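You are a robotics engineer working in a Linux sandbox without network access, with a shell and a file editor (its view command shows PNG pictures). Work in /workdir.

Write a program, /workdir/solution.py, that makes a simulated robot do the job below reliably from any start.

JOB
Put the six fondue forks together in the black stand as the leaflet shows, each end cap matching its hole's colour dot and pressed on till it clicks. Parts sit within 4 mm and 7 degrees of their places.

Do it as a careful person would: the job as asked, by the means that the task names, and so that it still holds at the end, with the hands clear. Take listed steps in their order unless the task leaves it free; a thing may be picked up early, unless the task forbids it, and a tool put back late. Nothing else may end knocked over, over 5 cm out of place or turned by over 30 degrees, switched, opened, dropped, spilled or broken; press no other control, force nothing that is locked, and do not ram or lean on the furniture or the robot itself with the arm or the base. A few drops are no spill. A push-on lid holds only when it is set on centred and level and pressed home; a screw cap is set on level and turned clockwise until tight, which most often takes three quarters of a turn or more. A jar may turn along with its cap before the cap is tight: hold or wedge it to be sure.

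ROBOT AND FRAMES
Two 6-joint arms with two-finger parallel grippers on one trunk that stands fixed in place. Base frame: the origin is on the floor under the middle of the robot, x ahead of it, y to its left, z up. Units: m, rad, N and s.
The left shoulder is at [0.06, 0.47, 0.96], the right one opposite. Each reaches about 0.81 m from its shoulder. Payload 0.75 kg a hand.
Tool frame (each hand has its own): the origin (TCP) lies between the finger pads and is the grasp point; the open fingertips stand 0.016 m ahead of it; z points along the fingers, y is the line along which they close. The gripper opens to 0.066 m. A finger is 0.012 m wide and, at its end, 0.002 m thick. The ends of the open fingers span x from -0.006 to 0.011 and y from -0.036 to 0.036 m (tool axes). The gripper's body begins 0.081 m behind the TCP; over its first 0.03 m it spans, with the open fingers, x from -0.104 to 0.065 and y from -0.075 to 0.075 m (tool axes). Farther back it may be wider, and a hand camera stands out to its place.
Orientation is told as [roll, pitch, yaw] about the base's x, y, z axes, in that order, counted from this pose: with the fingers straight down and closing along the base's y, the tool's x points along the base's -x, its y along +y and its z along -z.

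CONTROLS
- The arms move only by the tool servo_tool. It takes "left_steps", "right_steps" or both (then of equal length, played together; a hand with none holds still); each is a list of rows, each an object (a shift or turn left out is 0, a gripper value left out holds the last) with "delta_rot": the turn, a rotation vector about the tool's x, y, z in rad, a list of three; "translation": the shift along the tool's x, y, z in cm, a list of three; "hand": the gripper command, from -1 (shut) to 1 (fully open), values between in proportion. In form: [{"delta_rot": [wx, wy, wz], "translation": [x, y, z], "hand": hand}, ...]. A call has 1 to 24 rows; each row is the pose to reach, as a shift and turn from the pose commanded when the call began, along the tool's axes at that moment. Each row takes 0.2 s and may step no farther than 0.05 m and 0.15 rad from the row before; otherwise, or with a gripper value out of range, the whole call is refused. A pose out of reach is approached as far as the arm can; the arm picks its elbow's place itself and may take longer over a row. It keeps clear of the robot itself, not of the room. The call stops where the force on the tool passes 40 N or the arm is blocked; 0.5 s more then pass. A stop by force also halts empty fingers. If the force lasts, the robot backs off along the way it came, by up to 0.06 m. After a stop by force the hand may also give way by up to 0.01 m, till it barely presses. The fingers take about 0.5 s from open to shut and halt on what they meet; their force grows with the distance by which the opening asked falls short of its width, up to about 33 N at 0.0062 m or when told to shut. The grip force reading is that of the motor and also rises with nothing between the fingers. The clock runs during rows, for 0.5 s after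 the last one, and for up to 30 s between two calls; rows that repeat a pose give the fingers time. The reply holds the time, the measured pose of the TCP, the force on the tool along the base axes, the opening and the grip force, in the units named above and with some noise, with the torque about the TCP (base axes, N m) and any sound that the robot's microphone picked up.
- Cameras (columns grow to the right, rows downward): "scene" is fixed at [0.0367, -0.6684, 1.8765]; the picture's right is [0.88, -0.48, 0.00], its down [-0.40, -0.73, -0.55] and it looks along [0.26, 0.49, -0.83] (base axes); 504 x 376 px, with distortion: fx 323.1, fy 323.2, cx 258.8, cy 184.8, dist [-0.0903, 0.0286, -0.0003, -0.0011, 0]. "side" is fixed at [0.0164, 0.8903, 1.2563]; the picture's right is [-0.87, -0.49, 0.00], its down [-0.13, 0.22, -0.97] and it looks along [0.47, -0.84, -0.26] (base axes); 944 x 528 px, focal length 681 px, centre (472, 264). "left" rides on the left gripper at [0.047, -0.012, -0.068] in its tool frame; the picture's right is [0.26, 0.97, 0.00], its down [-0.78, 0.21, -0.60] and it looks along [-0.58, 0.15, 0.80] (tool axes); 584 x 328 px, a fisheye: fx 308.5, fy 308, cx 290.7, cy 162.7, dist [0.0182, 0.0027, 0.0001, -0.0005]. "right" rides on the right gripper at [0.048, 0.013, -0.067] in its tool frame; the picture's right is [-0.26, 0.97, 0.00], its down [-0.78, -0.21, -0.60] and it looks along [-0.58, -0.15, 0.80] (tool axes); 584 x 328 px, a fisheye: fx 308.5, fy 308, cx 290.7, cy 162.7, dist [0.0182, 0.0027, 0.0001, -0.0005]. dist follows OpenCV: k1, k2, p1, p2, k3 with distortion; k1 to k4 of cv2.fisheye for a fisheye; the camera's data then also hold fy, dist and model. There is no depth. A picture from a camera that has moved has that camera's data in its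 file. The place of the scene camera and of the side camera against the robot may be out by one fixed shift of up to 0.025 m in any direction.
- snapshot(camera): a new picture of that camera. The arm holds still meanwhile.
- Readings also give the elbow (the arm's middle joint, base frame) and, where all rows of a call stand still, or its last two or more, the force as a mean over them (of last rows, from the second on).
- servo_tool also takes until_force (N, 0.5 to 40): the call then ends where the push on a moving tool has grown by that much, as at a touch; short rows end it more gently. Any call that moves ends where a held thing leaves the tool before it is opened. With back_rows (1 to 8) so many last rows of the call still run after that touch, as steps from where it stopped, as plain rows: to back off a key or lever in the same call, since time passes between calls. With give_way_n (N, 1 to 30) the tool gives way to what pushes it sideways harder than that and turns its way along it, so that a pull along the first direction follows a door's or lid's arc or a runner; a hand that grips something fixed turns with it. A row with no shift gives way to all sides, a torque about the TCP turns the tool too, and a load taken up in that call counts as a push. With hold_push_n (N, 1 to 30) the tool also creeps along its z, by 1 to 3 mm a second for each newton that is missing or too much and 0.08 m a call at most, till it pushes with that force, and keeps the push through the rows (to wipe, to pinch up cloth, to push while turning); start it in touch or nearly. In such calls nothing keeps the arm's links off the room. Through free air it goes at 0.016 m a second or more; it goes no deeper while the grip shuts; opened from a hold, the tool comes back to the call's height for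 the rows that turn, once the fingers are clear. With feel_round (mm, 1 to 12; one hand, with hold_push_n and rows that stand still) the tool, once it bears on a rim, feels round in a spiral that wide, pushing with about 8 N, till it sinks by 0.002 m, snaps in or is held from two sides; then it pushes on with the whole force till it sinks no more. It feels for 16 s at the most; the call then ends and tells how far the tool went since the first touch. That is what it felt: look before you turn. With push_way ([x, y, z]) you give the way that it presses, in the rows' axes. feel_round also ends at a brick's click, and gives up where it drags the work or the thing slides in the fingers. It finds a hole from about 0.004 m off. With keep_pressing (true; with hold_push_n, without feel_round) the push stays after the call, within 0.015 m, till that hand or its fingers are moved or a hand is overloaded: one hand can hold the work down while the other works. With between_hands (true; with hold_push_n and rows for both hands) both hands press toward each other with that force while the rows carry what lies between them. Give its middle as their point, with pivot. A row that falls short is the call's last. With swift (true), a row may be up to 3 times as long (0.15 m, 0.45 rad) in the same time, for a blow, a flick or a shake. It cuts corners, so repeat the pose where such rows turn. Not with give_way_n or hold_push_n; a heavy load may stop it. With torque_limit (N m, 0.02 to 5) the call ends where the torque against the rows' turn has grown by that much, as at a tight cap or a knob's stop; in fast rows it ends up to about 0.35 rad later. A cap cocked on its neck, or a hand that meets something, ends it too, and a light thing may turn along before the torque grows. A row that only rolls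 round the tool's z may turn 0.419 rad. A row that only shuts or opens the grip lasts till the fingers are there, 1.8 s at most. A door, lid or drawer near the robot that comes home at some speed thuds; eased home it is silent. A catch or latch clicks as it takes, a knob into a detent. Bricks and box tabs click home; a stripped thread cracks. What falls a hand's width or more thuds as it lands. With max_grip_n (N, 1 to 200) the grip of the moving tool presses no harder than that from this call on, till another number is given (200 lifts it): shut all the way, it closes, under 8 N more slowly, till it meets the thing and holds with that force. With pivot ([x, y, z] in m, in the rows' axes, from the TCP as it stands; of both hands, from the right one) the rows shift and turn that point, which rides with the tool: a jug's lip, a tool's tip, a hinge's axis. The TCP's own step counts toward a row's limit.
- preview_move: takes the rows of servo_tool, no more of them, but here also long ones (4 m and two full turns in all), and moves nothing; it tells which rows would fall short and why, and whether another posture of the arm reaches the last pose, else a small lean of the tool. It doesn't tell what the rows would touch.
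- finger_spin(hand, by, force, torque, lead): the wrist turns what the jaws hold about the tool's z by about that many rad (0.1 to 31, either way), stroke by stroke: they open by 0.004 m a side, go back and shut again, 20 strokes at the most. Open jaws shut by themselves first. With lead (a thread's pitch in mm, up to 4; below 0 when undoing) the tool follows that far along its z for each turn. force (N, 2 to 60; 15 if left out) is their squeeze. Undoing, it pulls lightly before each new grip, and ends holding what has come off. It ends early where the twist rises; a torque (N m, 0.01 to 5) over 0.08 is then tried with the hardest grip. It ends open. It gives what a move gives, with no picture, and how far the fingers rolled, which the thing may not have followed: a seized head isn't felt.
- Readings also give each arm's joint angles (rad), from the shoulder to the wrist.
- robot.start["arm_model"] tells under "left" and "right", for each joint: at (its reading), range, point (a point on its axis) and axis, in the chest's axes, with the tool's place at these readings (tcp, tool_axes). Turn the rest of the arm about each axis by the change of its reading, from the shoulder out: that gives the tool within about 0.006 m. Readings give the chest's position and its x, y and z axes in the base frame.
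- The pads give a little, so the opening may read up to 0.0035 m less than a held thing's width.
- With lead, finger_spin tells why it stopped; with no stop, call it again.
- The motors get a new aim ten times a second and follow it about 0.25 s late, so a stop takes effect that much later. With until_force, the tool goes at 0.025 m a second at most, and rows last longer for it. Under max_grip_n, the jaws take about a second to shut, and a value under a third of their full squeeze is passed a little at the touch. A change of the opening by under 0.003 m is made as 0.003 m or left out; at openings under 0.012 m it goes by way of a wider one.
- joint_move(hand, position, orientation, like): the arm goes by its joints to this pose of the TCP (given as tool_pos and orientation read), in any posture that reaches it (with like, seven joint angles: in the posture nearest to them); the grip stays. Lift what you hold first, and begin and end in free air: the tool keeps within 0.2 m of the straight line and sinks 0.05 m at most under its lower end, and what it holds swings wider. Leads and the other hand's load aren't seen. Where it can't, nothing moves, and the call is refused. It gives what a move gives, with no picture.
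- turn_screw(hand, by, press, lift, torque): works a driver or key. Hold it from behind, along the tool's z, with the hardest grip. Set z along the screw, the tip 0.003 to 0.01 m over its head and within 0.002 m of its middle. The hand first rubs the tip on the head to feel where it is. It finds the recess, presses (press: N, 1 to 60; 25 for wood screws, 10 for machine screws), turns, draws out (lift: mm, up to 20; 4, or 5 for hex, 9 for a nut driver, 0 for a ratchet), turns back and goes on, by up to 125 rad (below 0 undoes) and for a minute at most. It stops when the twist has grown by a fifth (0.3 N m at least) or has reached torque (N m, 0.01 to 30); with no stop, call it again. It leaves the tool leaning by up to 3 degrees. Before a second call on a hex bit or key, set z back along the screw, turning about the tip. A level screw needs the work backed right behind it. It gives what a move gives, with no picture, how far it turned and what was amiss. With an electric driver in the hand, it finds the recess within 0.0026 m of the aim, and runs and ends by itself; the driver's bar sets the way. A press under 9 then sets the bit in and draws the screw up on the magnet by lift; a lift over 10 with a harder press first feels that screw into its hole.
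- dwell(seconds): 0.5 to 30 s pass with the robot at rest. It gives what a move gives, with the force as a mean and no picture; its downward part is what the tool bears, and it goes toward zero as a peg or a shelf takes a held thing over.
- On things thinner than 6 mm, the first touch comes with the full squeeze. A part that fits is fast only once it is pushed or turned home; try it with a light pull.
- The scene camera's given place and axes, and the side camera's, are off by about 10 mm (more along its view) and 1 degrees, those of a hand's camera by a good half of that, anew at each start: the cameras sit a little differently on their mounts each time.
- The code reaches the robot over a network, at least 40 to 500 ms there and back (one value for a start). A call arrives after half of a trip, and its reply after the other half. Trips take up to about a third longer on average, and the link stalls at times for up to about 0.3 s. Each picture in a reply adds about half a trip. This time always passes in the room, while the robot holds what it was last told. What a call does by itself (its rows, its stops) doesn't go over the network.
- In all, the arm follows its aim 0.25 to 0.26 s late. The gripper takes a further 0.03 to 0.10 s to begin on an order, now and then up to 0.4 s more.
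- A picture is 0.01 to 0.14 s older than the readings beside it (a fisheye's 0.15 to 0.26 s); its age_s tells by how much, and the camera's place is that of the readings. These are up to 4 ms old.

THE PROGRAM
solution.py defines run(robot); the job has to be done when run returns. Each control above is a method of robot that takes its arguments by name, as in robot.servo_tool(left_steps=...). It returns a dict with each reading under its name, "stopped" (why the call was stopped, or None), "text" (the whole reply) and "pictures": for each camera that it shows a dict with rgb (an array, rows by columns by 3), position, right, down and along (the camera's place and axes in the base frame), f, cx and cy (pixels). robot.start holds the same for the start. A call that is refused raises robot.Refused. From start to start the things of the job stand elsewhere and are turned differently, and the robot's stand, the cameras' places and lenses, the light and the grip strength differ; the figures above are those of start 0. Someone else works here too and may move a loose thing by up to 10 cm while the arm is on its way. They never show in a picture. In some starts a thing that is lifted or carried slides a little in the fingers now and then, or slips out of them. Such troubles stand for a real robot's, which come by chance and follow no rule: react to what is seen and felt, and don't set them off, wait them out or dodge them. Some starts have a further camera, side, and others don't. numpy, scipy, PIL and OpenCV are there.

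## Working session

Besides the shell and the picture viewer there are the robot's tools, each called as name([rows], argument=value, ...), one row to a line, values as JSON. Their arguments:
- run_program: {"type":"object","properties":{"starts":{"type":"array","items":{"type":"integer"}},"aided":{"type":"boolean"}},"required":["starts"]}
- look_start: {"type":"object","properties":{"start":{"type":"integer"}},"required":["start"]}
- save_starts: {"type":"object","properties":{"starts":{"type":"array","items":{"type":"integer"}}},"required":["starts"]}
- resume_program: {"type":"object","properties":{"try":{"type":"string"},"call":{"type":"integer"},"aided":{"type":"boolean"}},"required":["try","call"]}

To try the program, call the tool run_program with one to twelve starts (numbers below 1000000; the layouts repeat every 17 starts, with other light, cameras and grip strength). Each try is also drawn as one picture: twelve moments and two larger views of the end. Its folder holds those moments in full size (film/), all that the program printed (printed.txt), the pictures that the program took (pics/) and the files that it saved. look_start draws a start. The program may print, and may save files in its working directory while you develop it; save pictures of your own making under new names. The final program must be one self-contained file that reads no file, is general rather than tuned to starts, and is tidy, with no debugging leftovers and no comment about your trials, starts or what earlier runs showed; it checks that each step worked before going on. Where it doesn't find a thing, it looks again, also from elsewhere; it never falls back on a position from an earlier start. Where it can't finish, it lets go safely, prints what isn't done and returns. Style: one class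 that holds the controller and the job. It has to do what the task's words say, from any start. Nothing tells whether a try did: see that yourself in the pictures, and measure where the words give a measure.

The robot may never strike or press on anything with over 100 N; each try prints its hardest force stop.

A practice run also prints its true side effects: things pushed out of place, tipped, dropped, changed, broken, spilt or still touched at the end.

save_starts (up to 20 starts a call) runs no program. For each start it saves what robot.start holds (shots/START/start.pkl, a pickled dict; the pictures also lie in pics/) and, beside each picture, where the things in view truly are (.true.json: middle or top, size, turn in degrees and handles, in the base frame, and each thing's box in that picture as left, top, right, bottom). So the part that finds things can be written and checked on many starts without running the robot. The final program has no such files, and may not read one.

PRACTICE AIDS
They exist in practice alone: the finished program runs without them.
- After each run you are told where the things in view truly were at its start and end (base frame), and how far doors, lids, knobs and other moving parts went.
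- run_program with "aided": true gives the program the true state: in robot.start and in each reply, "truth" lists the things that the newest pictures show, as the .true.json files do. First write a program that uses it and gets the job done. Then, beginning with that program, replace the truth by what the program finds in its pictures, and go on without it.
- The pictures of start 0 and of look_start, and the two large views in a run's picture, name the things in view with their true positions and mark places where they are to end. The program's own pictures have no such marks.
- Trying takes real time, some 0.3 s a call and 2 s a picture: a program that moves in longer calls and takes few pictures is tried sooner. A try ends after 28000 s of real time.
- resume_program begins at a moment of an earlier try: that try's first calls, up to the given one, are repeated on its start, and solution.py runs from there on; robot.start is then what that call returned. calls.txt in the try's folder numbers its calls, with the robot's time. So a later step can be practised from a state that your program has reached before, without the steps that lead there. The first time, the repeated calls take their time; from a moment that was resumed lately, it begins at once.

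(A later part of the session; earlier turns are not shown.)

```bash
cd /workdir; ls -la runs/002_start0 runs/002_start0/*/; cut -c1-600 runs/002_start0/printed.txt; cut -c1-200 runs/002_start0/calls.txt
```

```text
runs/002_start0:
total 6788
drwxr-xr-x 4 agent agent    4096 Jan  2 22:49 .
drwxr-xr-x 3 agent agent    4096 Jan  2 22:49 ..
-rw-r--r-- 1 agent agent     465 Jan  1  1970 calls.txt
drwxr-xr-x 2 agent agent    4096 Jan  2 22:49 film
-rw-r--r-- 1 agent agent 1082350 Jan  1  1970 film.png
-rw-r--r-- 1 agent agent 5829442 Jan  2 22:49 log.pkl
drwxr-xr-x 2 agent agent    4096 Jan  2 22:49 pics
-rw-r--r-- 1 agent agent    5459 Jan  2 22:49 printed.txt
-rw-r--r-- 1 agent agent    2239 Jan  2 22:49 solution.py

runs/002_start0/film/:
total 2928
drwxr-xr-x 2 agent agent   4096 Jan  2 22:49 .
drwxr-xr-x 4 agent agent   4096 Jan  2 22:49 ..
-rw-r--r-- 1 agent agent 261751 Jan  1  1970 00_0s.png
-rw-r--r-- 1 agent agent 261751 Jan  1  1970 01_0s.png
-rw-r--r-- 1 agent agent 238546 Jan  1  1970 02_6s.png
-rw-r--r-- 1 agent agent 238546 Jan  1  1970 03_6s.png
-rw-r--r-- 1 agent agent 238546 Jan  1  1970 04_6s.png
-rw-r--r-- 1 agent agent 241027 Jan  1  1970 05_12s.png
-rw-r--r-- 1 agent agent 241027 Jan  1  1970 06_12s.png
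-rw-r--r-- 1 agent agent 239059 Jan  1  1970 07_17s.png
-rw-r--r-- 1 agent agent 239059 Jan  1  1970 08_17s.png
-rw-r--r-- 1 agent agent 239059 Jan  1  1970 09_17s.png
-rw-r--r-- 1 agent agent 262162 Jan  1  1970 10_21s.png
-rw-r--r-- 1 agent agent 262162 Jan  1  1970 11_21s.png

runs/002_start0/pics/:
total 3944
drwxr-xr-x 2 agent agent   4096 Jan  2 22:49 .
drwxr-xr-x 4 agent agent   4096 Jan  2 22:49 ..
-rw-r--r-- 1 agent agent    273 Jan  1  1970 000_left.json
-rw-r--r-- 1 agent agent 254844 Jan  1  1970 000_left.png
-rw-r--r-- 1 agent agent    275 Jan  1  1970 000_right.json
-rw-r--r-- 1 agent agent 214399 Jan  1  1970 000_right.png
-rw-r--r-- 1 agent agent    277 Jan  1  1970 000_scene.json
-rw-r--r-- 1 agent agent 310114 Jan  1  1970 000_scene.png
-rw-r--r-- 1 agent agent    198 Jan  1  1970 000_side.json
-rw-r--r-- 1 agent agent 795511 Jan  1  1970 000_side.png
-rw-r--r-- 1 agent agent    273 Jan  1  1970 002_left.json
-rw-r--r-- 1 agent agent 252255 Jan  1  1970 002_left.png
-rw-r--r-- 1 agent agent    275 Jan  1  1970 004_left.json
-rw-r--r-- 1 agent agent 246104 Jan  1  1970 004_left.png
-rw-r--r-- 1 agent agent    274 Jan  1  1970 010_left.json
-rw-r--r-- 1 agent agent 232693 Jan  1  1970 010_left.png
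-rw-r--r-- 1 agent agent    272 Jan  1  1970 012_left.json
-rw-r--r-- 1 agent agent 235049 Jan  1  1970 012_left.png
-rw-r--r-- 1 agent agent    274 Jan  1  1970 014_left.json
-rw-r--r-- 1 agent agent 231720 Jan  1  1970 014_left.png
-rw-r--r-- 1 agent agent    274 Jan  1  1970 017_left.json
-rw-r--r-- 1 agent agent 249193 Jan  1  1970 017_left.png
-rw-r--r-- 1 agent agent    274 Jan  1  1970 019_right.json
-rw-r--r-- 1 agent agent 238684 Jan  1  1970 019_right.png
-rw-r--r-- 1 agent agent    273 Jan  1  1970 022_right.json
-rw-r--r-- 1 agent agent 230393 Jan  1  1970 022_right.png
-rw-r--r-- 1 agent agent    275 Jan  1  1970 024_right.json
-rw-r--r-- 1 agent agent 226126 Jan  1  1970 024_right.png
-rw-r--r-- 1 agent agent    272 Jan  1  1970 026_right.json
-rw-r--r-- 1 agent agent 221723 Jan  1  1970 026_right.png
/workdir/runs/002_start0 ['.link', 'solution.py', 'printed.txt', 'pics'] ['Refused', 'start']
left 3 err mm [-1.5  0.8  3.6] deg [-0.78  0.21  0.48] None [] 1.3 [0.8, -0.6, 2.6] 0.8
time_s: 1.3
left_tool_pos: [0.3285, 0.0808, 1.1236]
left_orientation: [-0.014, -0.258, 0.012]
left_wrist_force: [0.8, -0.6, 2.6]
left_torque: [-0.01, 0.06, 0.03]
left_gripper_width: 0.0659
left_gripper_force: 0.0
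left_joint angles: [1.059, 0.353, 0.0, 0.894, -0.222, 1.752, 1.012]
left_elbow: [0.1379, 0.3309, 1.221]
right_tool_pos: [0.2514, -0.6578, 1.1608]
right_orientation: [0.014, 0.008, 0.0]
right_wrist_force: [0.0, 0.4, 0.4]
right_torque: [0.03, 0.08, -0.03]
right_gripper_width: 0.0659
right_gripper_force: 0.1
right_joint angles: [-0.778, -0.237, 0.0, 1.487, 0.003, 1.911, -0.778]
right_elbow: [0.0511, -0.4611, 1.2661]
left joints allow a turn about the tool's z of: [4.014, -1.92]
chest position: [0.0, -0.0001, 0.9598]
chest axes: [[1.0, 0.0, 0.0], [0.0, 1.0, 0.0], [0.0, 0.0, 1.0]]
dict_keys(['stopped', 'text', 'time_s', 'left_tool_pos', 'left_orientation', 'left_wrist_force', 'left_torque', 'left_gripper_width', 'left_gripper_force', 'left_joint angles', 'left_elbow', 'right_tool_pos', 'right_orientation', 'right_wrist_force', 'right_torque', 'right_gripper_width', 'right_gripper_force', 'right_joint angles', 'right_elbow', "left joints allow a turn about the tool's z of", 'chest position', 'chest axes', 'truth', 'pictures'])
snap left ['left'] None 0.9
taken
left 4 err mm [-34.4   3.7   3.7] deg [ 0.59 -1.39  2.93] None [] 2.8 [-2.8, 3.4, -1.7] 0.9
snap left ['left'] None 0.7
left 2 err mm [-34.1   2.7   5.7] deg [ 0.02 -1.71  2.72] None [] 3.9 [-1.4, 0.9, 0.8] 0.7
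left 2 err mm [-31.5   3.4   5. ] deg [-0.05 -1.82  2.82] None [] 4.9 [0.3, -0.4, 1.3] 0.6
left 2 err mm [-30.7   2.5  -0.4] deg [ 0.36 -1.36  2.2 ] None [] 5.8 [0.5, 1.1, -0.8] 0.6
left 3 err mm [ 3.   2.3 -6.3] deg [ 0.54  0.08 -0.08] None [] 7.0 [6.6, -10.4, 2.6] 1.0
snap left ['left'] None 0.8
left 2 err mm [2.9 2.3 0.4] deg [0.07 0.4  0.2 ] None [] 8.3 [5.2, -6.6, 2.0] 0.8
snap left ['left'] None 0.8
left 3 err mm [-1.4 -0.4  0.7] deg [0.14 0.15 0.24] None [] 9.9 [3.9, -5.5, -0.8] 0.9
snap left ['left'] None 0.7
left 7 err mm [-0.8  2.  -0.5] deg [ 0.04 -0.41  0.64] None [] 12.2 [-0.8, 0.1, -2.6] 1.4
snap left ['left'] None 0.9
right 12 err mm [-0.3 -1.8 -5.5] deg [-1.58  1.01  0.  ] None [] 15.5 [-2.3, -2.1, -3.2] 2.0
snap right ['right'] None 1.3
right 4 err mm [0.1 3.9 2.4] deg [ 0.23 -0.12  0.17] None [] 17.2 [3.1, 2.8, 1.2] 1.0
snap right ['right'] None 1.4
right 3 err mm [ 3.  -3.  -0.4] deg [ 0.25 -0.56 -0.28] None [] 18.7 [3.0, 0.2, 0.9] 0.9
snap right ['right'] None 1.2
right 2 err mm [ 1.2 -0.3  4.3] deg [ 0.03 -0.29 -0.18] None [] 20.1 [0.5, 0.3, 2.0] 0.7
snap right ['right'] None 1.2
{'stopped': None, 'text': 'right hand would fall short: row 1 (row 1: joint 2 at its end (1 is at the shoulder); short by 0.138 m and 0.0 rad; no clear posture reaches the last pose from here)', 'right hand would fall short': 'row 1 (row 1: joint 2 at its end (1 is at the shoulder); short by 0.138 m and 0.0 rad; no clear posture reaches the last pose from here)', 'truth': [{'name': 'fork stand', 'centre': [0.505, -0.01, 0.97], 'size': [0.28, 0.07, 0.14], 'yaw': -90.0, 'tilt': 0, 'foot_top_z': [0.9, 1.04]}, {'name': 'fork stem', 'centre': [0.406, -0.243, 1.023], 'size': [0.015, 0.015, 0.22], 'y
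1 1.3 s servo_tool
2 1.4 s snapshot
3 2.8 s servo_tool
4 3.0 s snapshot
5 3.9 s servo_tool
6 4.9 s servo_tool
7 5.8 s servo_tool
8 7.0 s servo_tool
9 7.2 s snapshot
10 8.3 s servo_tool
11 8.5 s snapshot
12 9.9 s servo_tool
13 10.0 s snapshot
14 12.2 s servo_tool
15 12.3 s snapshot
16 15.5 s servo_tool
17 15.7 s snapshot
18 17.2 s servo_tool
19 17.4 s snapshot
20 18.7 s servo_tool
21 18.9 s snapshot
22 20.1 s servo_tool
23 20.2 s snapshot
24 20.4 s preview_move
```

```bash
cd /workdir; cat > mont.py <<'E'
import sys
from PIL import Image,ImageDraw
def mont(files,out,cols=2,scale=1.5,crop=None):
    ims=[Image.open(f).convert('RGB') for f in files]
    if crop: ims=[i.crop(crop) for i in ims]
    w,h=int(ims[0].size[0]*scale),int(ims[0].size[1]*scale)
    W=Image.new('RGB',(w*cols,h*((len(ims)+cols-1)//cols)))
    for i,(f,im) in enumerate(zip(files,ims)):
        im=im.resize((w,h),Image.LANCZOS); ImageDraw.Draw(im).text((4,4),'/'.join(f.split('/')[-3::2]),fill=(255,0,255))
        W.paste(im,(w*(i%cols),h*(i//cols)))
    W.save(out)
if __name__=='__main__':
    mont(sys.argv[4:],sys.argv[1],int(sys.argv[2]),float(sys.argv[3]))
E
P=runs/002_start0/pics; python3 mont.py v/a.png 2 1.6 $P/002_left.png $P/004_left.png $P/010_left.png $P/012_left.png $P/014_left.png $P/017_left.png;  python3 mont.py v/b.png 2 1.6 $P/0{19,22,24,26}_right.png
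```

```text
(no output)
```

View /workdir/v/a.png

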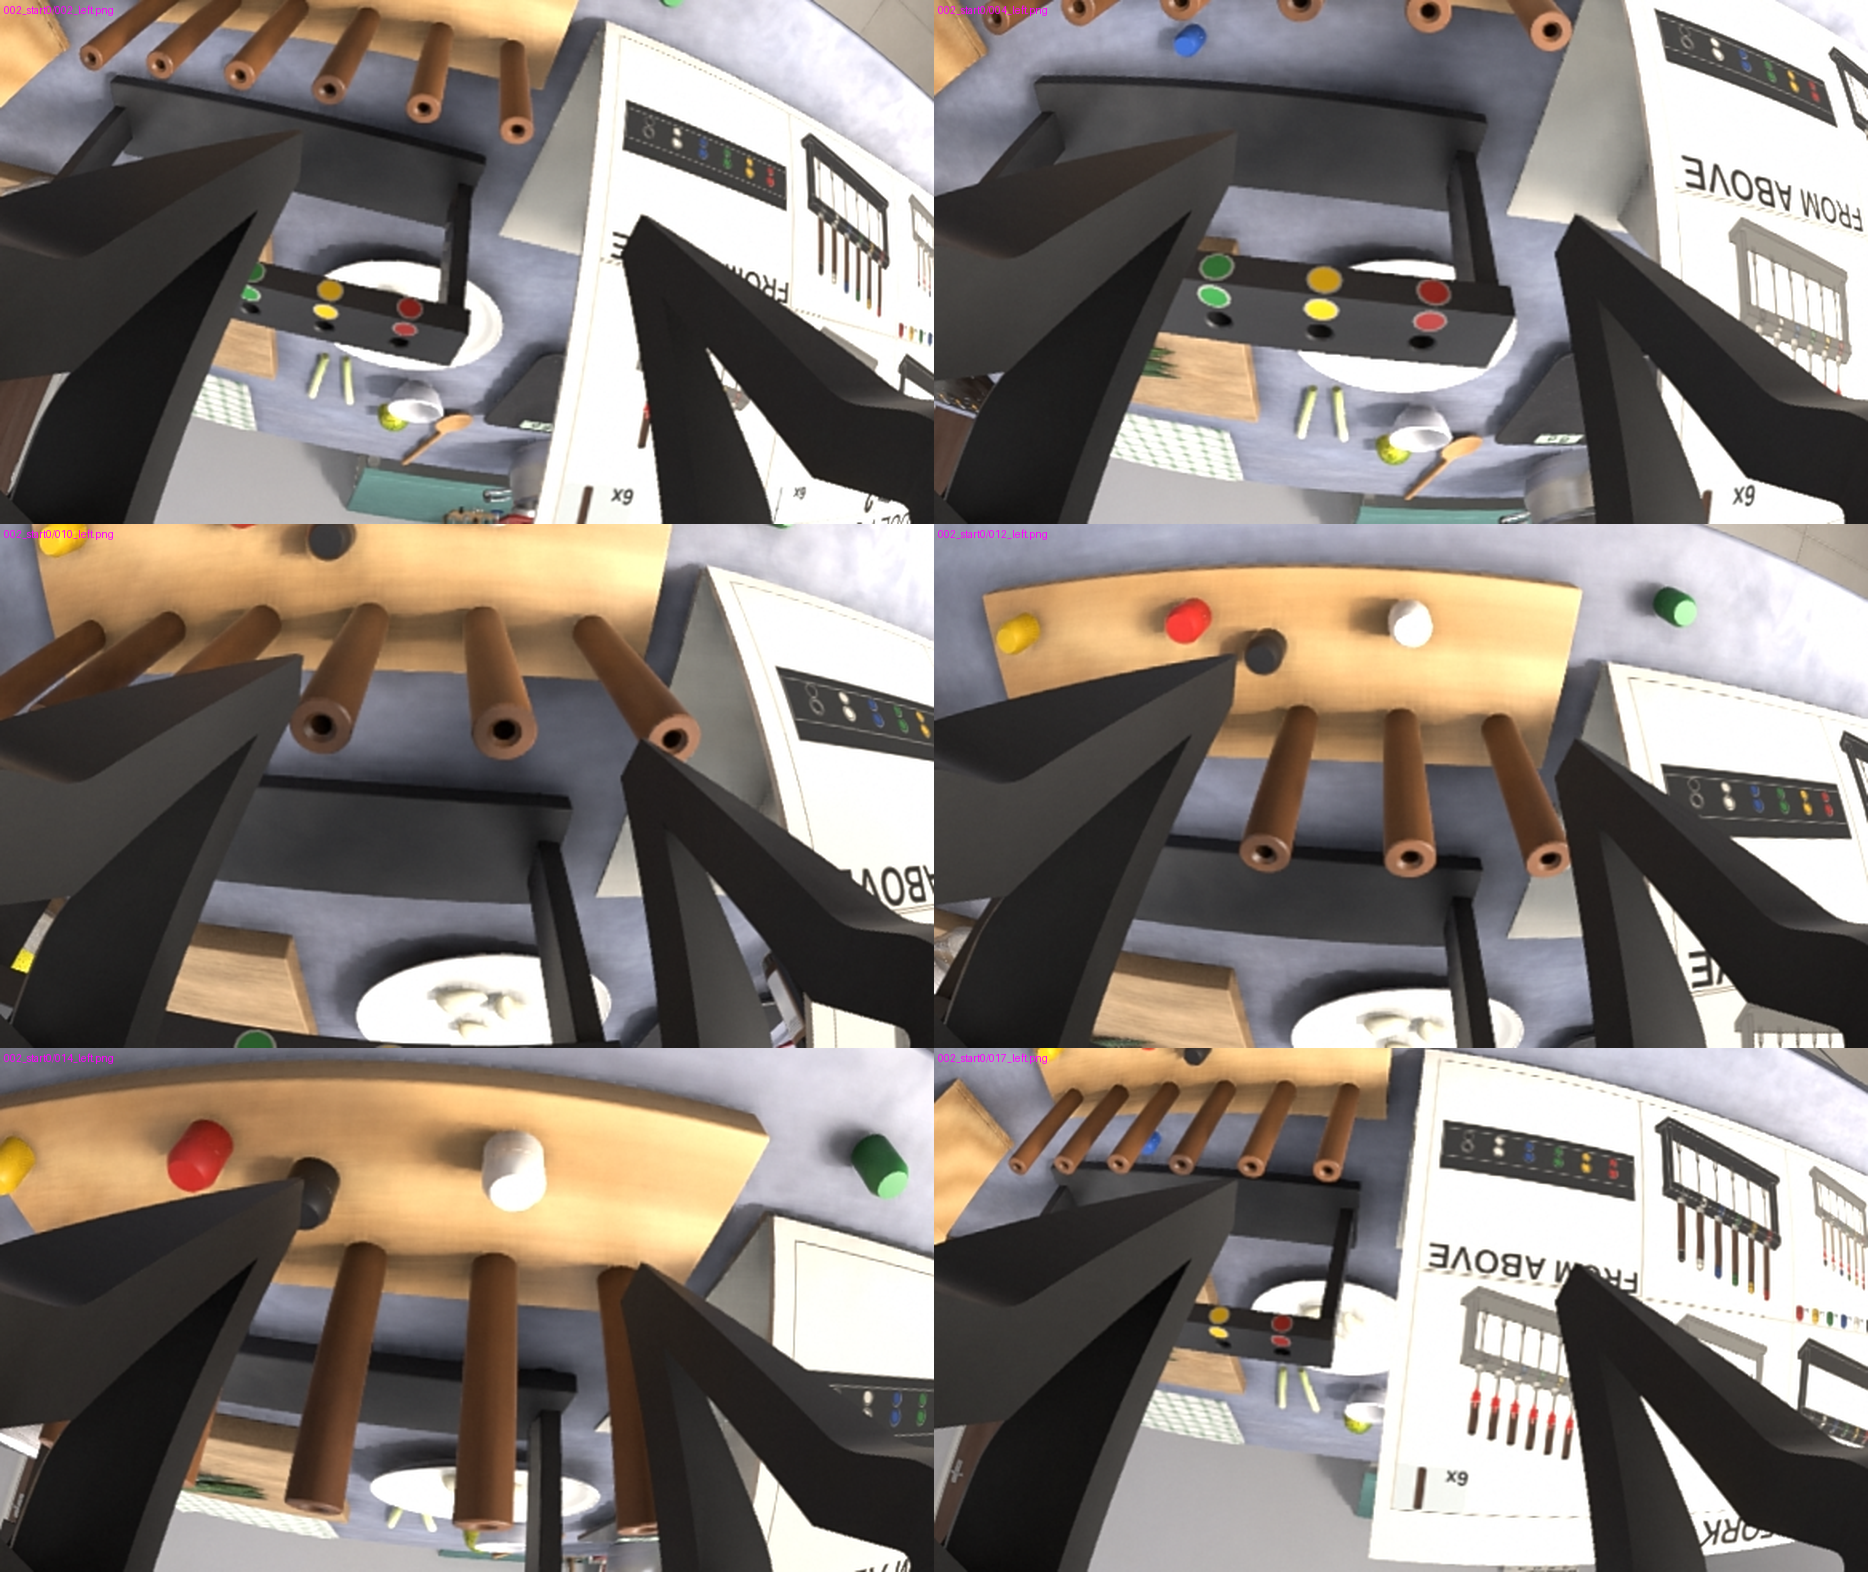

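View /workdir/v/b.png

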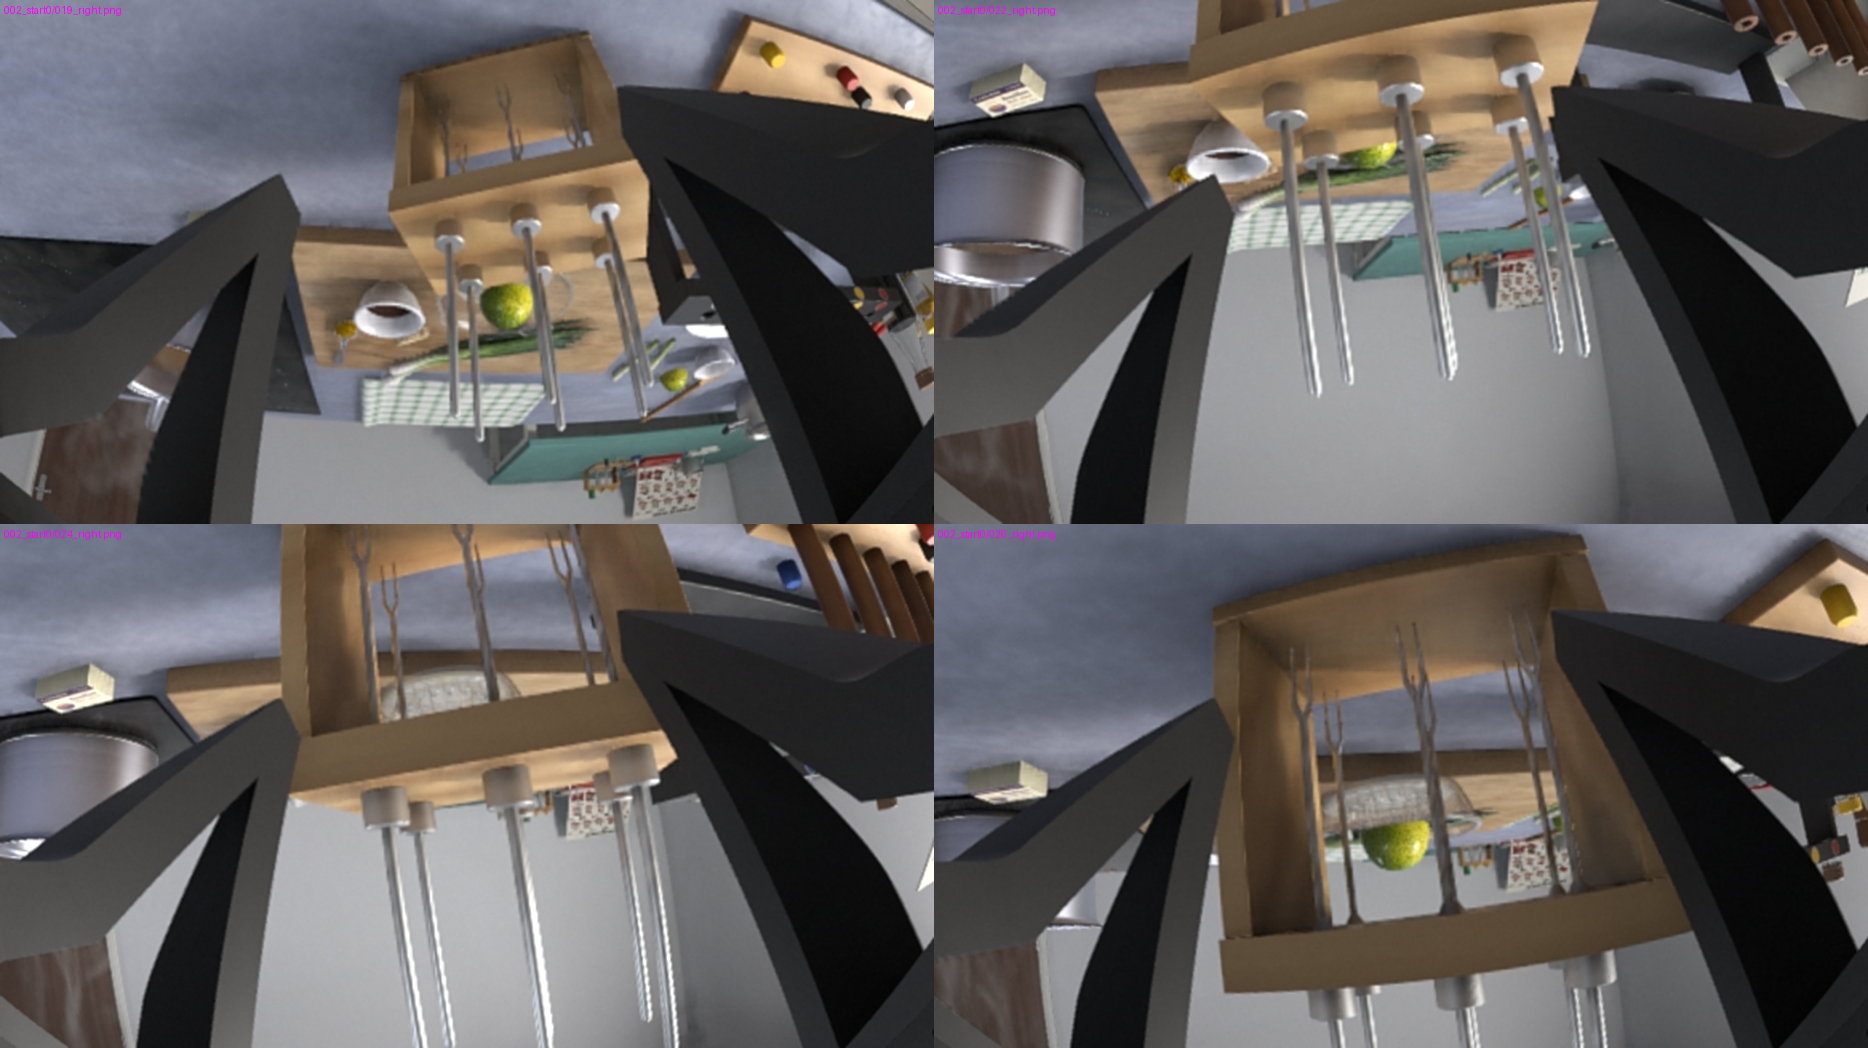

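```bash
cd /workdir; python3 -c "
from PIL import Image
P='runs/002_start0/pics/'
W=Image.new('RGB',(1800,1400))
W.paste(Image.open(P+'026_right.png').crop((200,40,420,328)).rotate(180).resize((880,1152),Image.BICUBIC),(0,0))
W.paste(Image.open(P+'004_left.png').crop((220,160,370,235)).rotate(180).resize((900,450),Image.BICUBIC),(900,0))
W.paste(Image.open(P+'010_left.png').crop((180,90,360,160)).rotate(180).resize((900,350),Image.BICUBIC),(900,450))
W.paste(Image.open(P+'022_right.png').crop((190,40,340,260)).rotate(180).resize((409,600),Image.BICUBIC),(900,800))
W.paste(Image.open(P+'014_left.png').crop((280,40,360,120)).rotate(180).resize((480,480),Image.BICUBIC),(1310,800))
W.save('v/a.png')"
```

```text
(no output)
```

View /workdir/v/a.png

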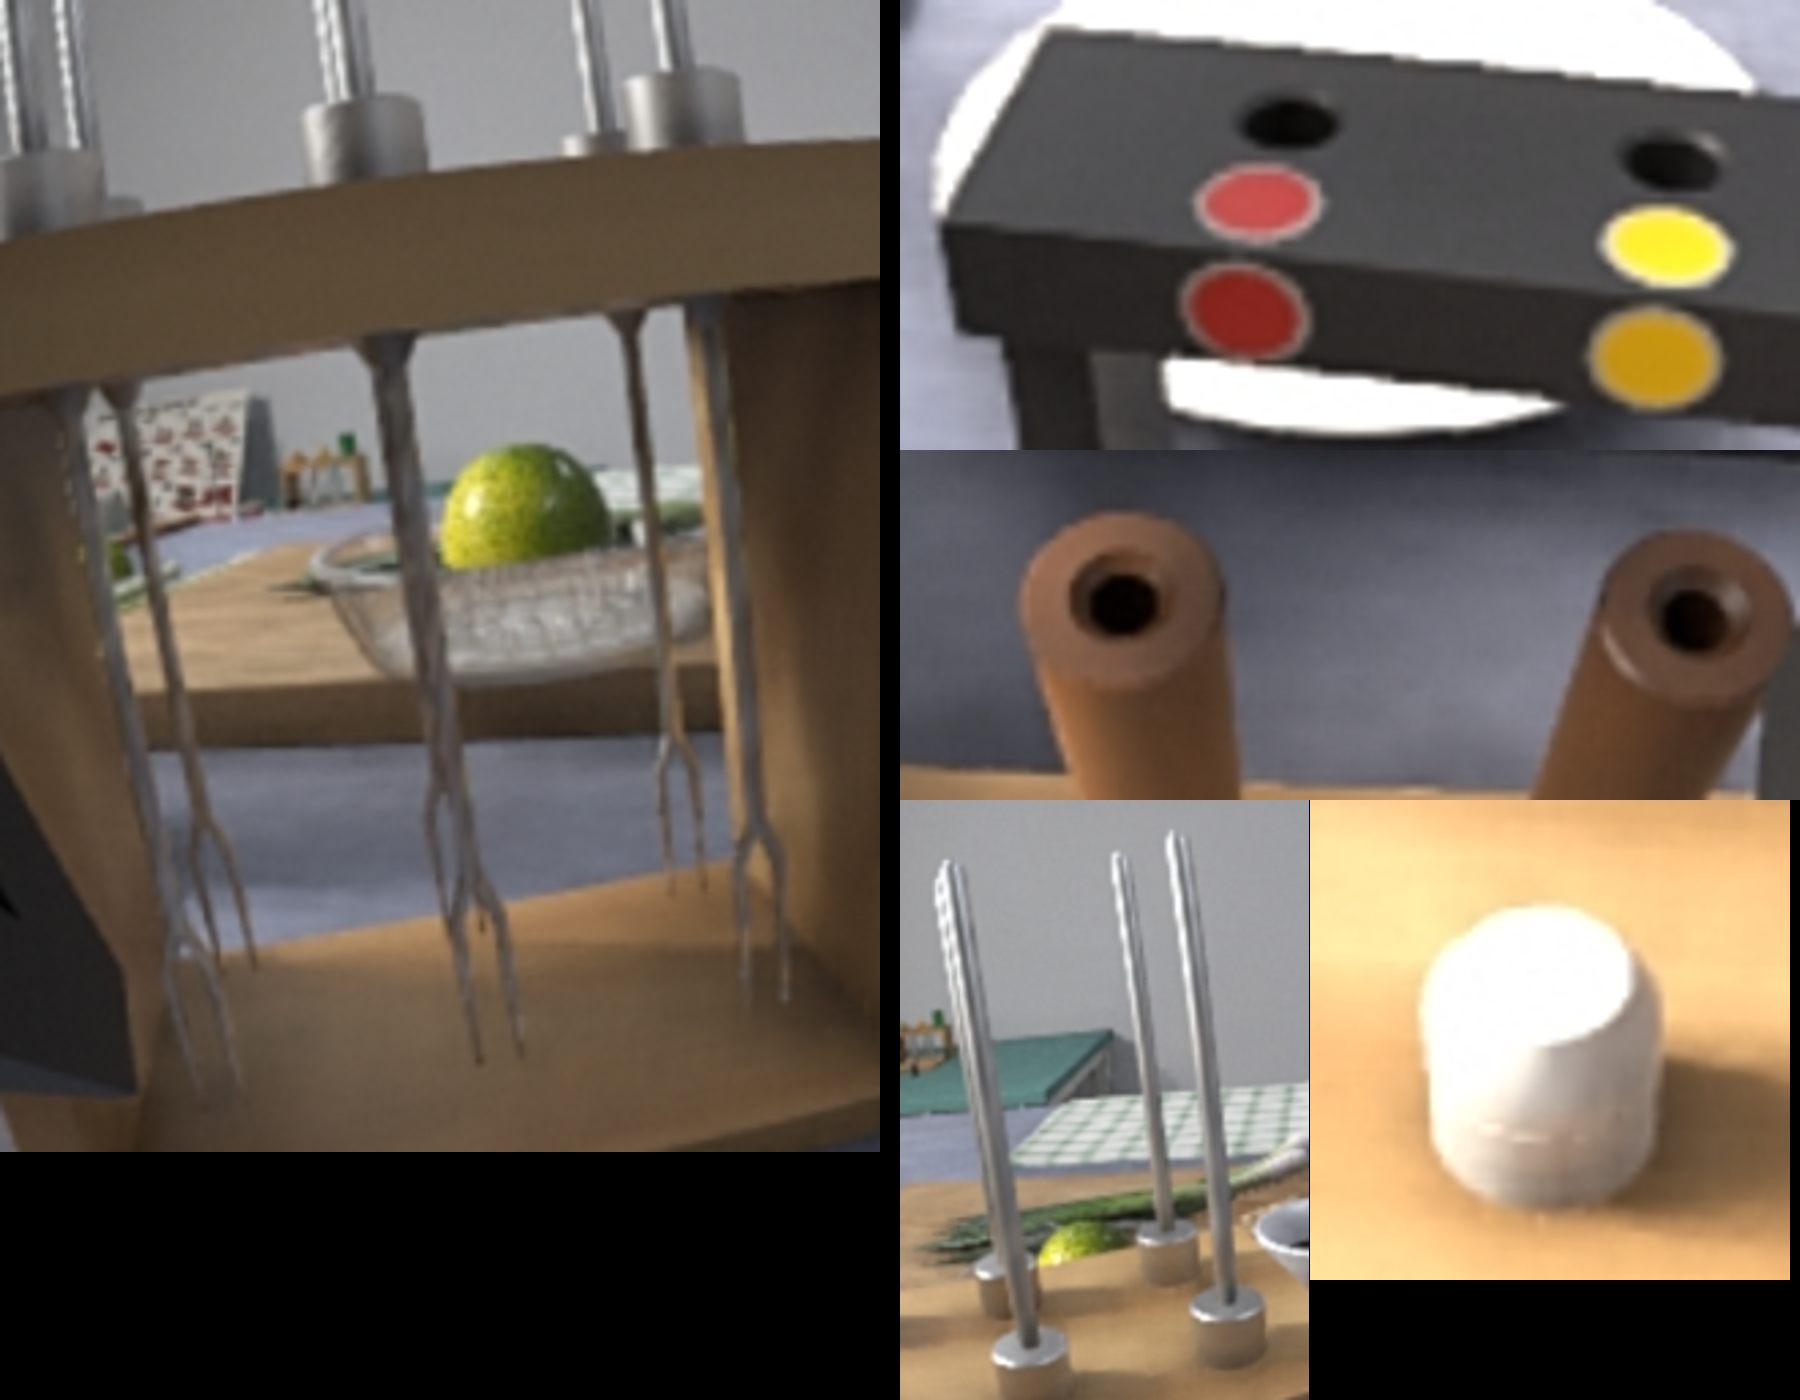

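```bash
cd /workdir; cat > geo.py <<'E'
import numpy as np, cv2, pickle
from scipy.spatial.transform import Rotation as Ro
from scipy.optimize import least_squares
R0=np.diag([-1.,1,-1])
def rot(o): return Ro.from_euler('xyz',o).as_matrix()@R0
def rv(w): return Ro.from_rotvec(w).as_matrix()
def lg(R): return Ro.from_matrix(R).as_rotvec()
def campose(pic):
    R=np.array([pic['right'],pic['down'],pic['along']]).T
    u,s,vt=np.linalg.svd(R); return np.array(pic['position'],float),u@vt
def proj(pic,P,p=None,R=None):
    if p is None: p,R=campose(pic)
    X=(np.asarray(P,float)-p)@R
    fy=pic.get('fy',pic['f'])
    if pic.get('model')=='fisheye':
        r=np.hypot(X[...,0],X[...,1])+1e-12; t=np.arctan2(r,X[...,2]); k=pic['dist']
        d=t*(1+k[0]*t**2+k[1]*t**4+k[2]*t**6+k[3]*t**8)/r
        return np.stack([pic['cx']+pic['f']*d*X[...,0],pic['cy']+fy*d*X[...,1]],-1)
    x,y=X[...,0]/X[...,2],X[...,1]/X[...,2]
    if 'dist' in pic:
        k1,k2,p1,p2,k3=pic['dist']; r2=x*x+y*y; g=1+k1*r2+k2*r2**2+k3*r2**3
        x,y=x*g+2*p1*x*y+p2*(r2+2*x*x),y*g+p1*(r2+2*y*y)+2*p2*x*y
    return np.stack([pic['cx']+pic['f']*x,pic['cy']+fy*y],-1)
def corners(t):
    s=np.array(t['size'])/2
    C=np.array([[a,b,c] for a in(-1,1) for b in(-1,1) for c in(-1,1)])*s
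    return C@rv([0,0,np.radians(t['yaw'])]).T+t['centre']
E
python3 -c "
from geo import *
L=pickle.load(open('runs/002_start0/log.pkl','rb'))
r=L[1]; print(r.keys()); 
for t in r['truth']: 
    u=proj(r['pictures']['left'],corners(t)); print(t, np.round([*u.min(0),*u.max(0)]))
import json
pic=pickle.load(open('shots/0/start.pkl','rb'))['pictures']['left']
for t in json.load(open('shots/0/pics/000_left.true.json'))['things']:
    u=proj(pic,corners(t)); print(t['name'],t.get('box'), np.round([*u.min(0),*u.max(0)]))
"
```

```text
dict_keys(['stopped', 'text', 'taken', 'truth', 'pictures'])
{'name': 'fork stand', 'centre': [0.505, -0.01, 0.97], 'size': [0.28, 0.07, 0.14], 'yaw': -90.0, 'tilt': 0, 'foot_top_z': [0.9, 1.04]} [ 18.  44. 318. 233.]
{'name': 'fork stem', 'centre': [0.406, -0.243, 1.023], 'size': [0.015, 0.015, 0.22], 'yaw': -66.0, 'tilt': 0, 'foot_top_z': [0.913, 1.133]} [-134.  -11.   22.  145.]
{'name': 'fork handle', 'centre': [0.386, 0.118, 0.953], 'size': [0.015, 0.015, 0.082], 'yaw': -87.0, 'tilt': 0, 'foot_top_z': [0.912, 0.994]} [323.  21. 349.  90.]
{'name': 'fork stem', 'centre': [0.445, -0.226, 1.023], 'size': [0.015, 0.015, 0.22], 'yaw': -66.0, 'tilt': 0, 'foot_top_z': [0.913, 1.133]} [-103.   19.   39.  177.]
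{'name': 'fork handle', 'centre': [0.388, 0.076, 0.953], 'size': [0.015, 0.015, 0.082], 'yaw': -87.0, 'tilt': 0, 'foot_top_z': [0.912, 0.994]} [267.  10. 298.  77.]
{'name': 'fork stem', 'centre': [0.423, -0.279, 1.023], 'size': [0.015, 0.015, 0.22], 'yaw': -66.0, 'tilt': 0, 'foot_top_z': [0.913, 1.133]} [-136.    2.    6.  149.]
{'name': 'fork handle', 'centre': [0.39, 0.034, 0.953], 'size': [0.015, 0.015, 0.082], 'yaw': -87.0, 'tilt': 0, 'foot_top_z': [0.912, 0.994]} [210.   1. 253.  66.]
{'name': 'fork stem', 'centre': [0.461, -0.262, 1.023], 'size': [0.015, 0.015, 0.22], 'yaw': -66.0, 'tilt': 0, 'foot_top_z': [0.913, 1.133]} [-108.   28.   22.  177.]
{'name': 'fork handle', 'centre': [0.392, -0.008, 0.953], 'size': [0.015, 0.015, 0.082], 'yaw': -87.0, 'tilt': 0, 'foot_top_z': [0.912, 0.994]} [155.  -5. 208.  56.]
{'name': 'fork stem', 'centre': [0.439, -0.316, 1.023], 'size': [0.015, 0.015, 0.22], 'yaw': -66.0, 'tilt': 0, 'foot_top_z': [0.913, 1.133]} [-138.   12.   -8.  151.]
{'name': 'fork handle', 'centre': [0.394, -0.05, 0.953], 'size': [0.015, 0.015, 0.082], 'yaw': -87.0, 'tilt': 0, 'foot_top_z': [0.912, 0.994]} [106.  -9. 165.  50.]
{'name': 'fork stem', 'centre': [0.477, -0.299, 1.023], 'size': [0.015, 0.015, 0.22], 'yaw': -66.0, 'tilt': 0, 'foot_top_z': [0.913, 1.133]} [-113.   37.    7.  177.]
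{'name': 'fork handle', 'centre': [0.396, -0.092, 0.953], 'size': [0.015, 0.015, 0.082], 'yaw': -87.0, 'tilt': 0, 'foot_top_z': [0.912, 0.994]} [ 63. -12. 127.  45.]
{'name': 'end cap', 'centre': [0.346, -0.011, 0.92], 'size': [0.015, 0.015, 0.016], 'yaw': -87.0, 'tilt': 0, 'foot_top_z': [0.912, 0.928]} [187. -53. 211. -30.]
{'name': 'end cap', 'centre': [0.351, -0.095, 0.92], 'size': [0.015, 0.015, 0.016], 'yaw': -87.0, 'tilt': 0, 'foot_top_z': [0.912, 0.928]} [100. -56. 124. -35.]
{'name': 'end cap', 'centre': [0.319, 0.186, 0.908], 'size': [0.015, 0.015, 0.016], 'yaw': -13.0, 'tilt': 0, 'foot_top_z': [0.9, 0.916]} [416. -21. 443.   6.]
fork stand [39, 152, 254, 279] [ 18. 127. 265. 283.]
fork stem [-64, 118, -57, 124] [-110.   76.   21.  190.]
fork handle [246, 108, 263, 161] [257. 106. 277. 161.]
fork stem None [-86. 103.  34. 222.]
fork handle [200, 102, 228, 153] [214. 100. 241. 154.]
fork stem None [-116.   84.    6.  194.]
fork handle None [171.  95. 205. 147.]
fork stem None [-95. 109.  19. 223.]
fork handle None [130.  90. 171. 140.]
fork stem None [-122.   92.   -7.  196.]
fork handle [107, 87, 123, 96] [ 93.  86. 138. 134.]
fork stem None [-102.  115.    5.  223.]
fork handle [57, 82, 94, 107] [ 60.  83. 108. 129.]
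end cap [140, 52, 159, 70] [153.  53. 171.  72.]
end cap [74, 45, 92, 64] [ 87.  48. 105.  65.]
end cap [324, 66, 340, 83] [333.  63. 354.  84.]
```

```bash
cd /workdir; cat >> geo.py <<'E'
def Rz(a): c,s=np.cos(a),np.sin(a); return np.array([[c,-s,0],[s,c,0],[0,0,1.]])
def Ry(a): c,s=np.cos(a),np.sin(a); return np.array([[c,0,s],[0,1.,0],[-s,0,c]])
SH={'left':np.array([0.06,0.47,0.96]),'right':np.array([0.06,-0.47,0.96])}
SG={'left':np.array([-1,1,1,-1,1,-1]),'right':np.ones(6)}
L1,A1,L2,L3=np.hypot(.3,.06),np.arctan2(.06,.3),0.3,0.1997
LIM=np.array([[-3.054,3.054],[-1.815,1.2217],[0.035,3.106],[-3.054,3.054],[-1.8326,2.199],[-3.054,3.054]])
def tool(yaw,tilt,roll=0):
    return Rz(np.radians(yaw))@Ry(np.radians(90+tilt))@Rz(np.radians(roll))
def fk(h,q):
    A=Rz(q[0]); e=SH[h]+A@Ry(q[1]+A1)@[0,0,L1]; B=A@Ry(q[1]+q[2]); w=e+B[:,2]*L2
    R=B@Rz(q[3])@Ry(q[4])@Rz(q[5]); return w+R[:,2]*L3,R
def ik(h,p,R,near=None):
    w=np.array(p)-R[:,2]*L3-SH[h]; d=np.linalg.norm(w)
    if d>L1+L2-1e-4: return None
    q0=np.arctan2(w[1],w[0]); b=np.arccos((d*d-L1*L1-L2*L2)/(2*L1*L2))
    a=np.arctan2(np.hypot(w[0],w[1]),w[2])-np.arctan2(L2*np.sin(b),L1+L2*np.cos(b))
    M=(Rz(q0)@Ry(a+b)).T@R
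    q4=np.arccos(np.clip(M[2,2],-1,1)); q3=np.arctan2(M[1,2],M[0,2]); q5=np.arctan2(M[2,1],-M[2,0])
    wrap=lambda x:(x+np.pi)%(2*np.pi)-np.pi
    c=[np.array([q0,a-A1,b+A1,q3,q4,q5]),np.array([q0,a-A1,b+A1,wrap(q3+np.pi),-q4,wrap(q5+np.pi)])]
    if near is None: return c[0]
    return min(c,key=lambda q:np.abs(q-near).sum())
def qread(h,r):
    return np.array(r[h+'_joint angles'])[[0,1,3,4,5,6]]*SG[h]
def pread(h,r): return np.array(r[h+'_tool_pos']),rot(r[h+'_orientation'])
CAMP={'left':np.array([0.047,-0.012,-0.068]),'right':np.array([0.048,0.013,-0.067])}
CAMZ={'left':np.array([-0.58,0.15,0.80]),'right':np.array([-0.58,-0.15,0.80])}
E
cat > dev.py <<'E'
from geo import *
import time
class Dev:
    def __init__(s,robot):
        s.robot=robot; s.r=robot.start; s.log=[]; s.cmd={h:pread(h,s.r) for h in SH}
    def rec(s,kind,h,r,**k):
        s.log.append(dict(kind=kind,h=h,r=r,cmd=dict(s.cmd),**k))
        if 'time_s' in r: s.r=r
    def jmove(s,h,p,R):
        r=s.robot.joint_move(hand=h,position=list(map(float,p)),orientation=Ro.from_matrix(R@R0).as_euler('xyz').tolist())
        s.cmd[h]=(np.array(p,float),R); s.rec('jm',h,r); return r
    def move(s,h,p,R,n=None,hand=None,step=0.035,**kw):
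        p=np.array(p,float); p0,Ra=s.cmd[h]; d=Ra.T@(p-p0); w=lg(Ra.T@R)
        n=n or int(max(1,np.ceil(np.linalg.norm(d)/step),np.ceil(np.linalg.norm(w)/0.12)))
        rows=[{'translation':(d*100*(i+1)/n).tolist(),'delta_rot':(w*(i+1)/n).tolist()} for i in range(n)]
        if hand is not None:
            for x in rows: x['hand']=hand
        r=s.robot.servo_tool(**{h+'_steps':rows},**kw); s.cmd[h]=(p,R); s.rec('mv',h,r)
        if r['stopped']: print('STOP',r['stopped'])
        return r
    def grip(s,h,v,**kw):
        r=s.robot.servo_tool(**{h+'_steps':[{'hand':v}]*3},**kw); s.rec('grip',h,r); return r
    def snap(s,c):
        r=s.robot.snapshot(camera=c); s.rec('snap',c,r,read=s.r); return r['pictures'][c]
    def save(s): pickle.dump(dict(start=s.robot.start,log=s.log),open('log.pkl','wb'))
E
cat > solution.py <<'E'
import sys; sys.path.insert(0,'/workdir')
from dev import *
def run(robot):
    d=Dev(robot); T=robot.start['truth']; st=[t for t in T if t['name']=='fork stand'][0]
    c=np.array(st['centre'])+[0,0,0.05]
    rng=np.random.default_rng(1)
    park={'left':([0.2,0.35,1.2],tool(-10,70)),'right':([0.2,-0.42,1.22],tool(10,70))}
    for h in SH: d.jmove(h,*park[h])
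    for h in SH:
        sg=1 if h=='right' else -1
        n=0
        while n<30:
            p=np.array([rng.uniform(0.2,0.44),c[1]+rng.uniform(-0.28,0.12),rng.uniform(1.06,1.3)])
            if p[0]>0.30 and p[2]<1.19 and p[1]<c[1]-0.08: continue
            if p[0]>0.33 and p[1]>c[1]+0.06: continue
            tg=c+[0,rng.uniform(-.06,.06),rng.uniform(-.04,.03)]; v=tg-p
            R=tool(np.degrees(np.arctan2(v[1],v[0]))+sg*10+rng.uniform(-8,8),np.degrees(np.arctan2(-v[2],np.hypot(v[0],v[1])))+rng.uniform(18,40),rng.uniform(-20,20))
            q=ik(h,p,R)
            if q is None or q[2]<0.45 or q[4]>2.05 or q[4]<0.3 or abs(q[3])>1.7: continue
            w=p-R[:,2]*0.2
            if h=='left' and (w[0]>0.3): continue
            d.move(h,p,R); d.snap(h); n+=1
        d.move(h,*park[h])
    d.save()
E
python3 -c "
from geo import *
L=pickle.load(open('runs/002_start0/log.pkl','rb'))
for r in L:
    if 'time_s' in r:
        for h in SH:
            q=qread(h,r); p,R=pread(h,r); p1,R1=fk(h,q); print(h,np.round((p1-p)*1000,1),np.round(lg(R1.T@R)*1000,1),np.round((ik(h,p,R,q)-q)*1000,1))
"
```

```text
left [ 0.  -0.5 -0.5] [-0.2 -0.6 -1.3] [ 0.3 -1.5  0.7  0.6  0.5 -0.8]
right [ 0.4 -0.4 -0.2] [ 1.6 -3.8  1. ] [-1.1 -4.1  3.3  1.6 -3.1  0.4]
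left [0.6 0.1 0.2] [-0.2  0.9  0.8] [-0.9 -8.6 17.4 -1.  -7.8 -1.8]
right [ 0.6 -0.8 -0.2] [ 0.2 -2.4  1. ] [-0.6 -4.1  3.3  1.6 -1.1  0.9]
left [ 0.5 -0.1 -0.1] [-0.8 -0.3  0.9] [-1.  -9.5 18.2  0.4 -8.2 -1.2]
right [ 0.6 -0.8 -0.2] [ 0.2 -2.4  1. ] [-0.6 -4.1  3.3  1.6 -1.1  0.9]
left [-0.2 -0.6 -0.4] [-0.7 -0.6 -1.8] [ 0.6 -4.1  6.6  0.7 -2.5 -1.3]
right [ 0.6 -0.8 -0.2] [ 0.2 -2.4  1. ] [-0.6 -4.1  3.3  1.6 -1.1  0.9]
left [ 0.4 -0.4 -0.4] [ 0.8  0.8 -1.2] [ 0.3 -7.2 12.3 -1.6 -4.9 -2.3]
right [ 0.6 -0.8 -0.2] [ 0.2 -2.4  1. ] [-0.6 -4.1  3.3  1.6 -1.1  0.9]
left [ 0.3  0.  -0.1] [-0.5 -2.   0.6] [-1.2 -2.2  3.5  1.8 -2.5 -0.3]
right [ 0.6 -0.9 -0.2] [-0.8 -2.4  1. ] [-0.9 -3.9  3.1  2.4 -0.4  0.9]
left [ 0.1 -0.3  0. ] [ 0.5 -0.3 -0.6] [ 0.1 -2.1  3.6 -0.1 -2.  -0.4]
right [ 0.6 -0.9 -0.2] [-0.8 -2.4  1. ] [-0.9 -3.9  3.1  2.4 -0.4  0.9]
left [-0.  -0.7  0.1] [-2.1  0.2 -1.1] [ 0.2 -0.7  1.4  1.1  1.2 -1.6]
right [ 0.6 -0.9 -0.2] [-0.8 -2.4  1. ] [-0.9 -3.9  3.1  2.4 -0.4  0.9]
left [-0.  -0.4 -0.3] [ 1.1 -2.2 -0.7] [-0.1 -2.4  2.1  1.1 -2.  -0.7]
right [ 0.6 -0.9 -0.2] [-0.8 -2.4  1. ] [-0.9 -3.9  3.1  2.4 -0.4  0.9]
left [ 0.2 -0.7 -0. ] [-0.7  0.3 -0.1] [ 0.3 -1.9  2.1  0.1  0.5  0.1]
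right [0.3 0.2 0.3] [ 1.2 -0.6  2.3] [ 1.2 -1.5  2.3 -1.6 -1.1  3.5]
left [ 0.2 -0.7 -0. ] [-0.7  0.3 -0.1] [ 0.3 -1.9  2.1  0.1  0.5  0.1]
right [ 0.3  0.1 -0.1] [-0.4 -2.   2.1] [-0.1 -2.   2.1  0.1 -2.   2. ]
left [ 0.2 -0.7 -0. ] [-0.7  0.3 -0.1] [ 0.3 -1.9  2.1  0.1  0.5  0.1]
right [-0.3  0.1 -0.7] [-0.9 -3.6  0.3] [-1.8 -1.2  0.3  2.4 -3.1 -3.1]
left [ 0.2 -0.7 -0. ] [-0.7  0.3 -0.1] [ 0.3 -1.9  2.1  0.1  0.5  0.1]
right [0.3 0.3 0.2] [ 0.7 -1.  -0.2] [ 0.2 -1.6  2.6 -2.8 -1.7  2.5]
```

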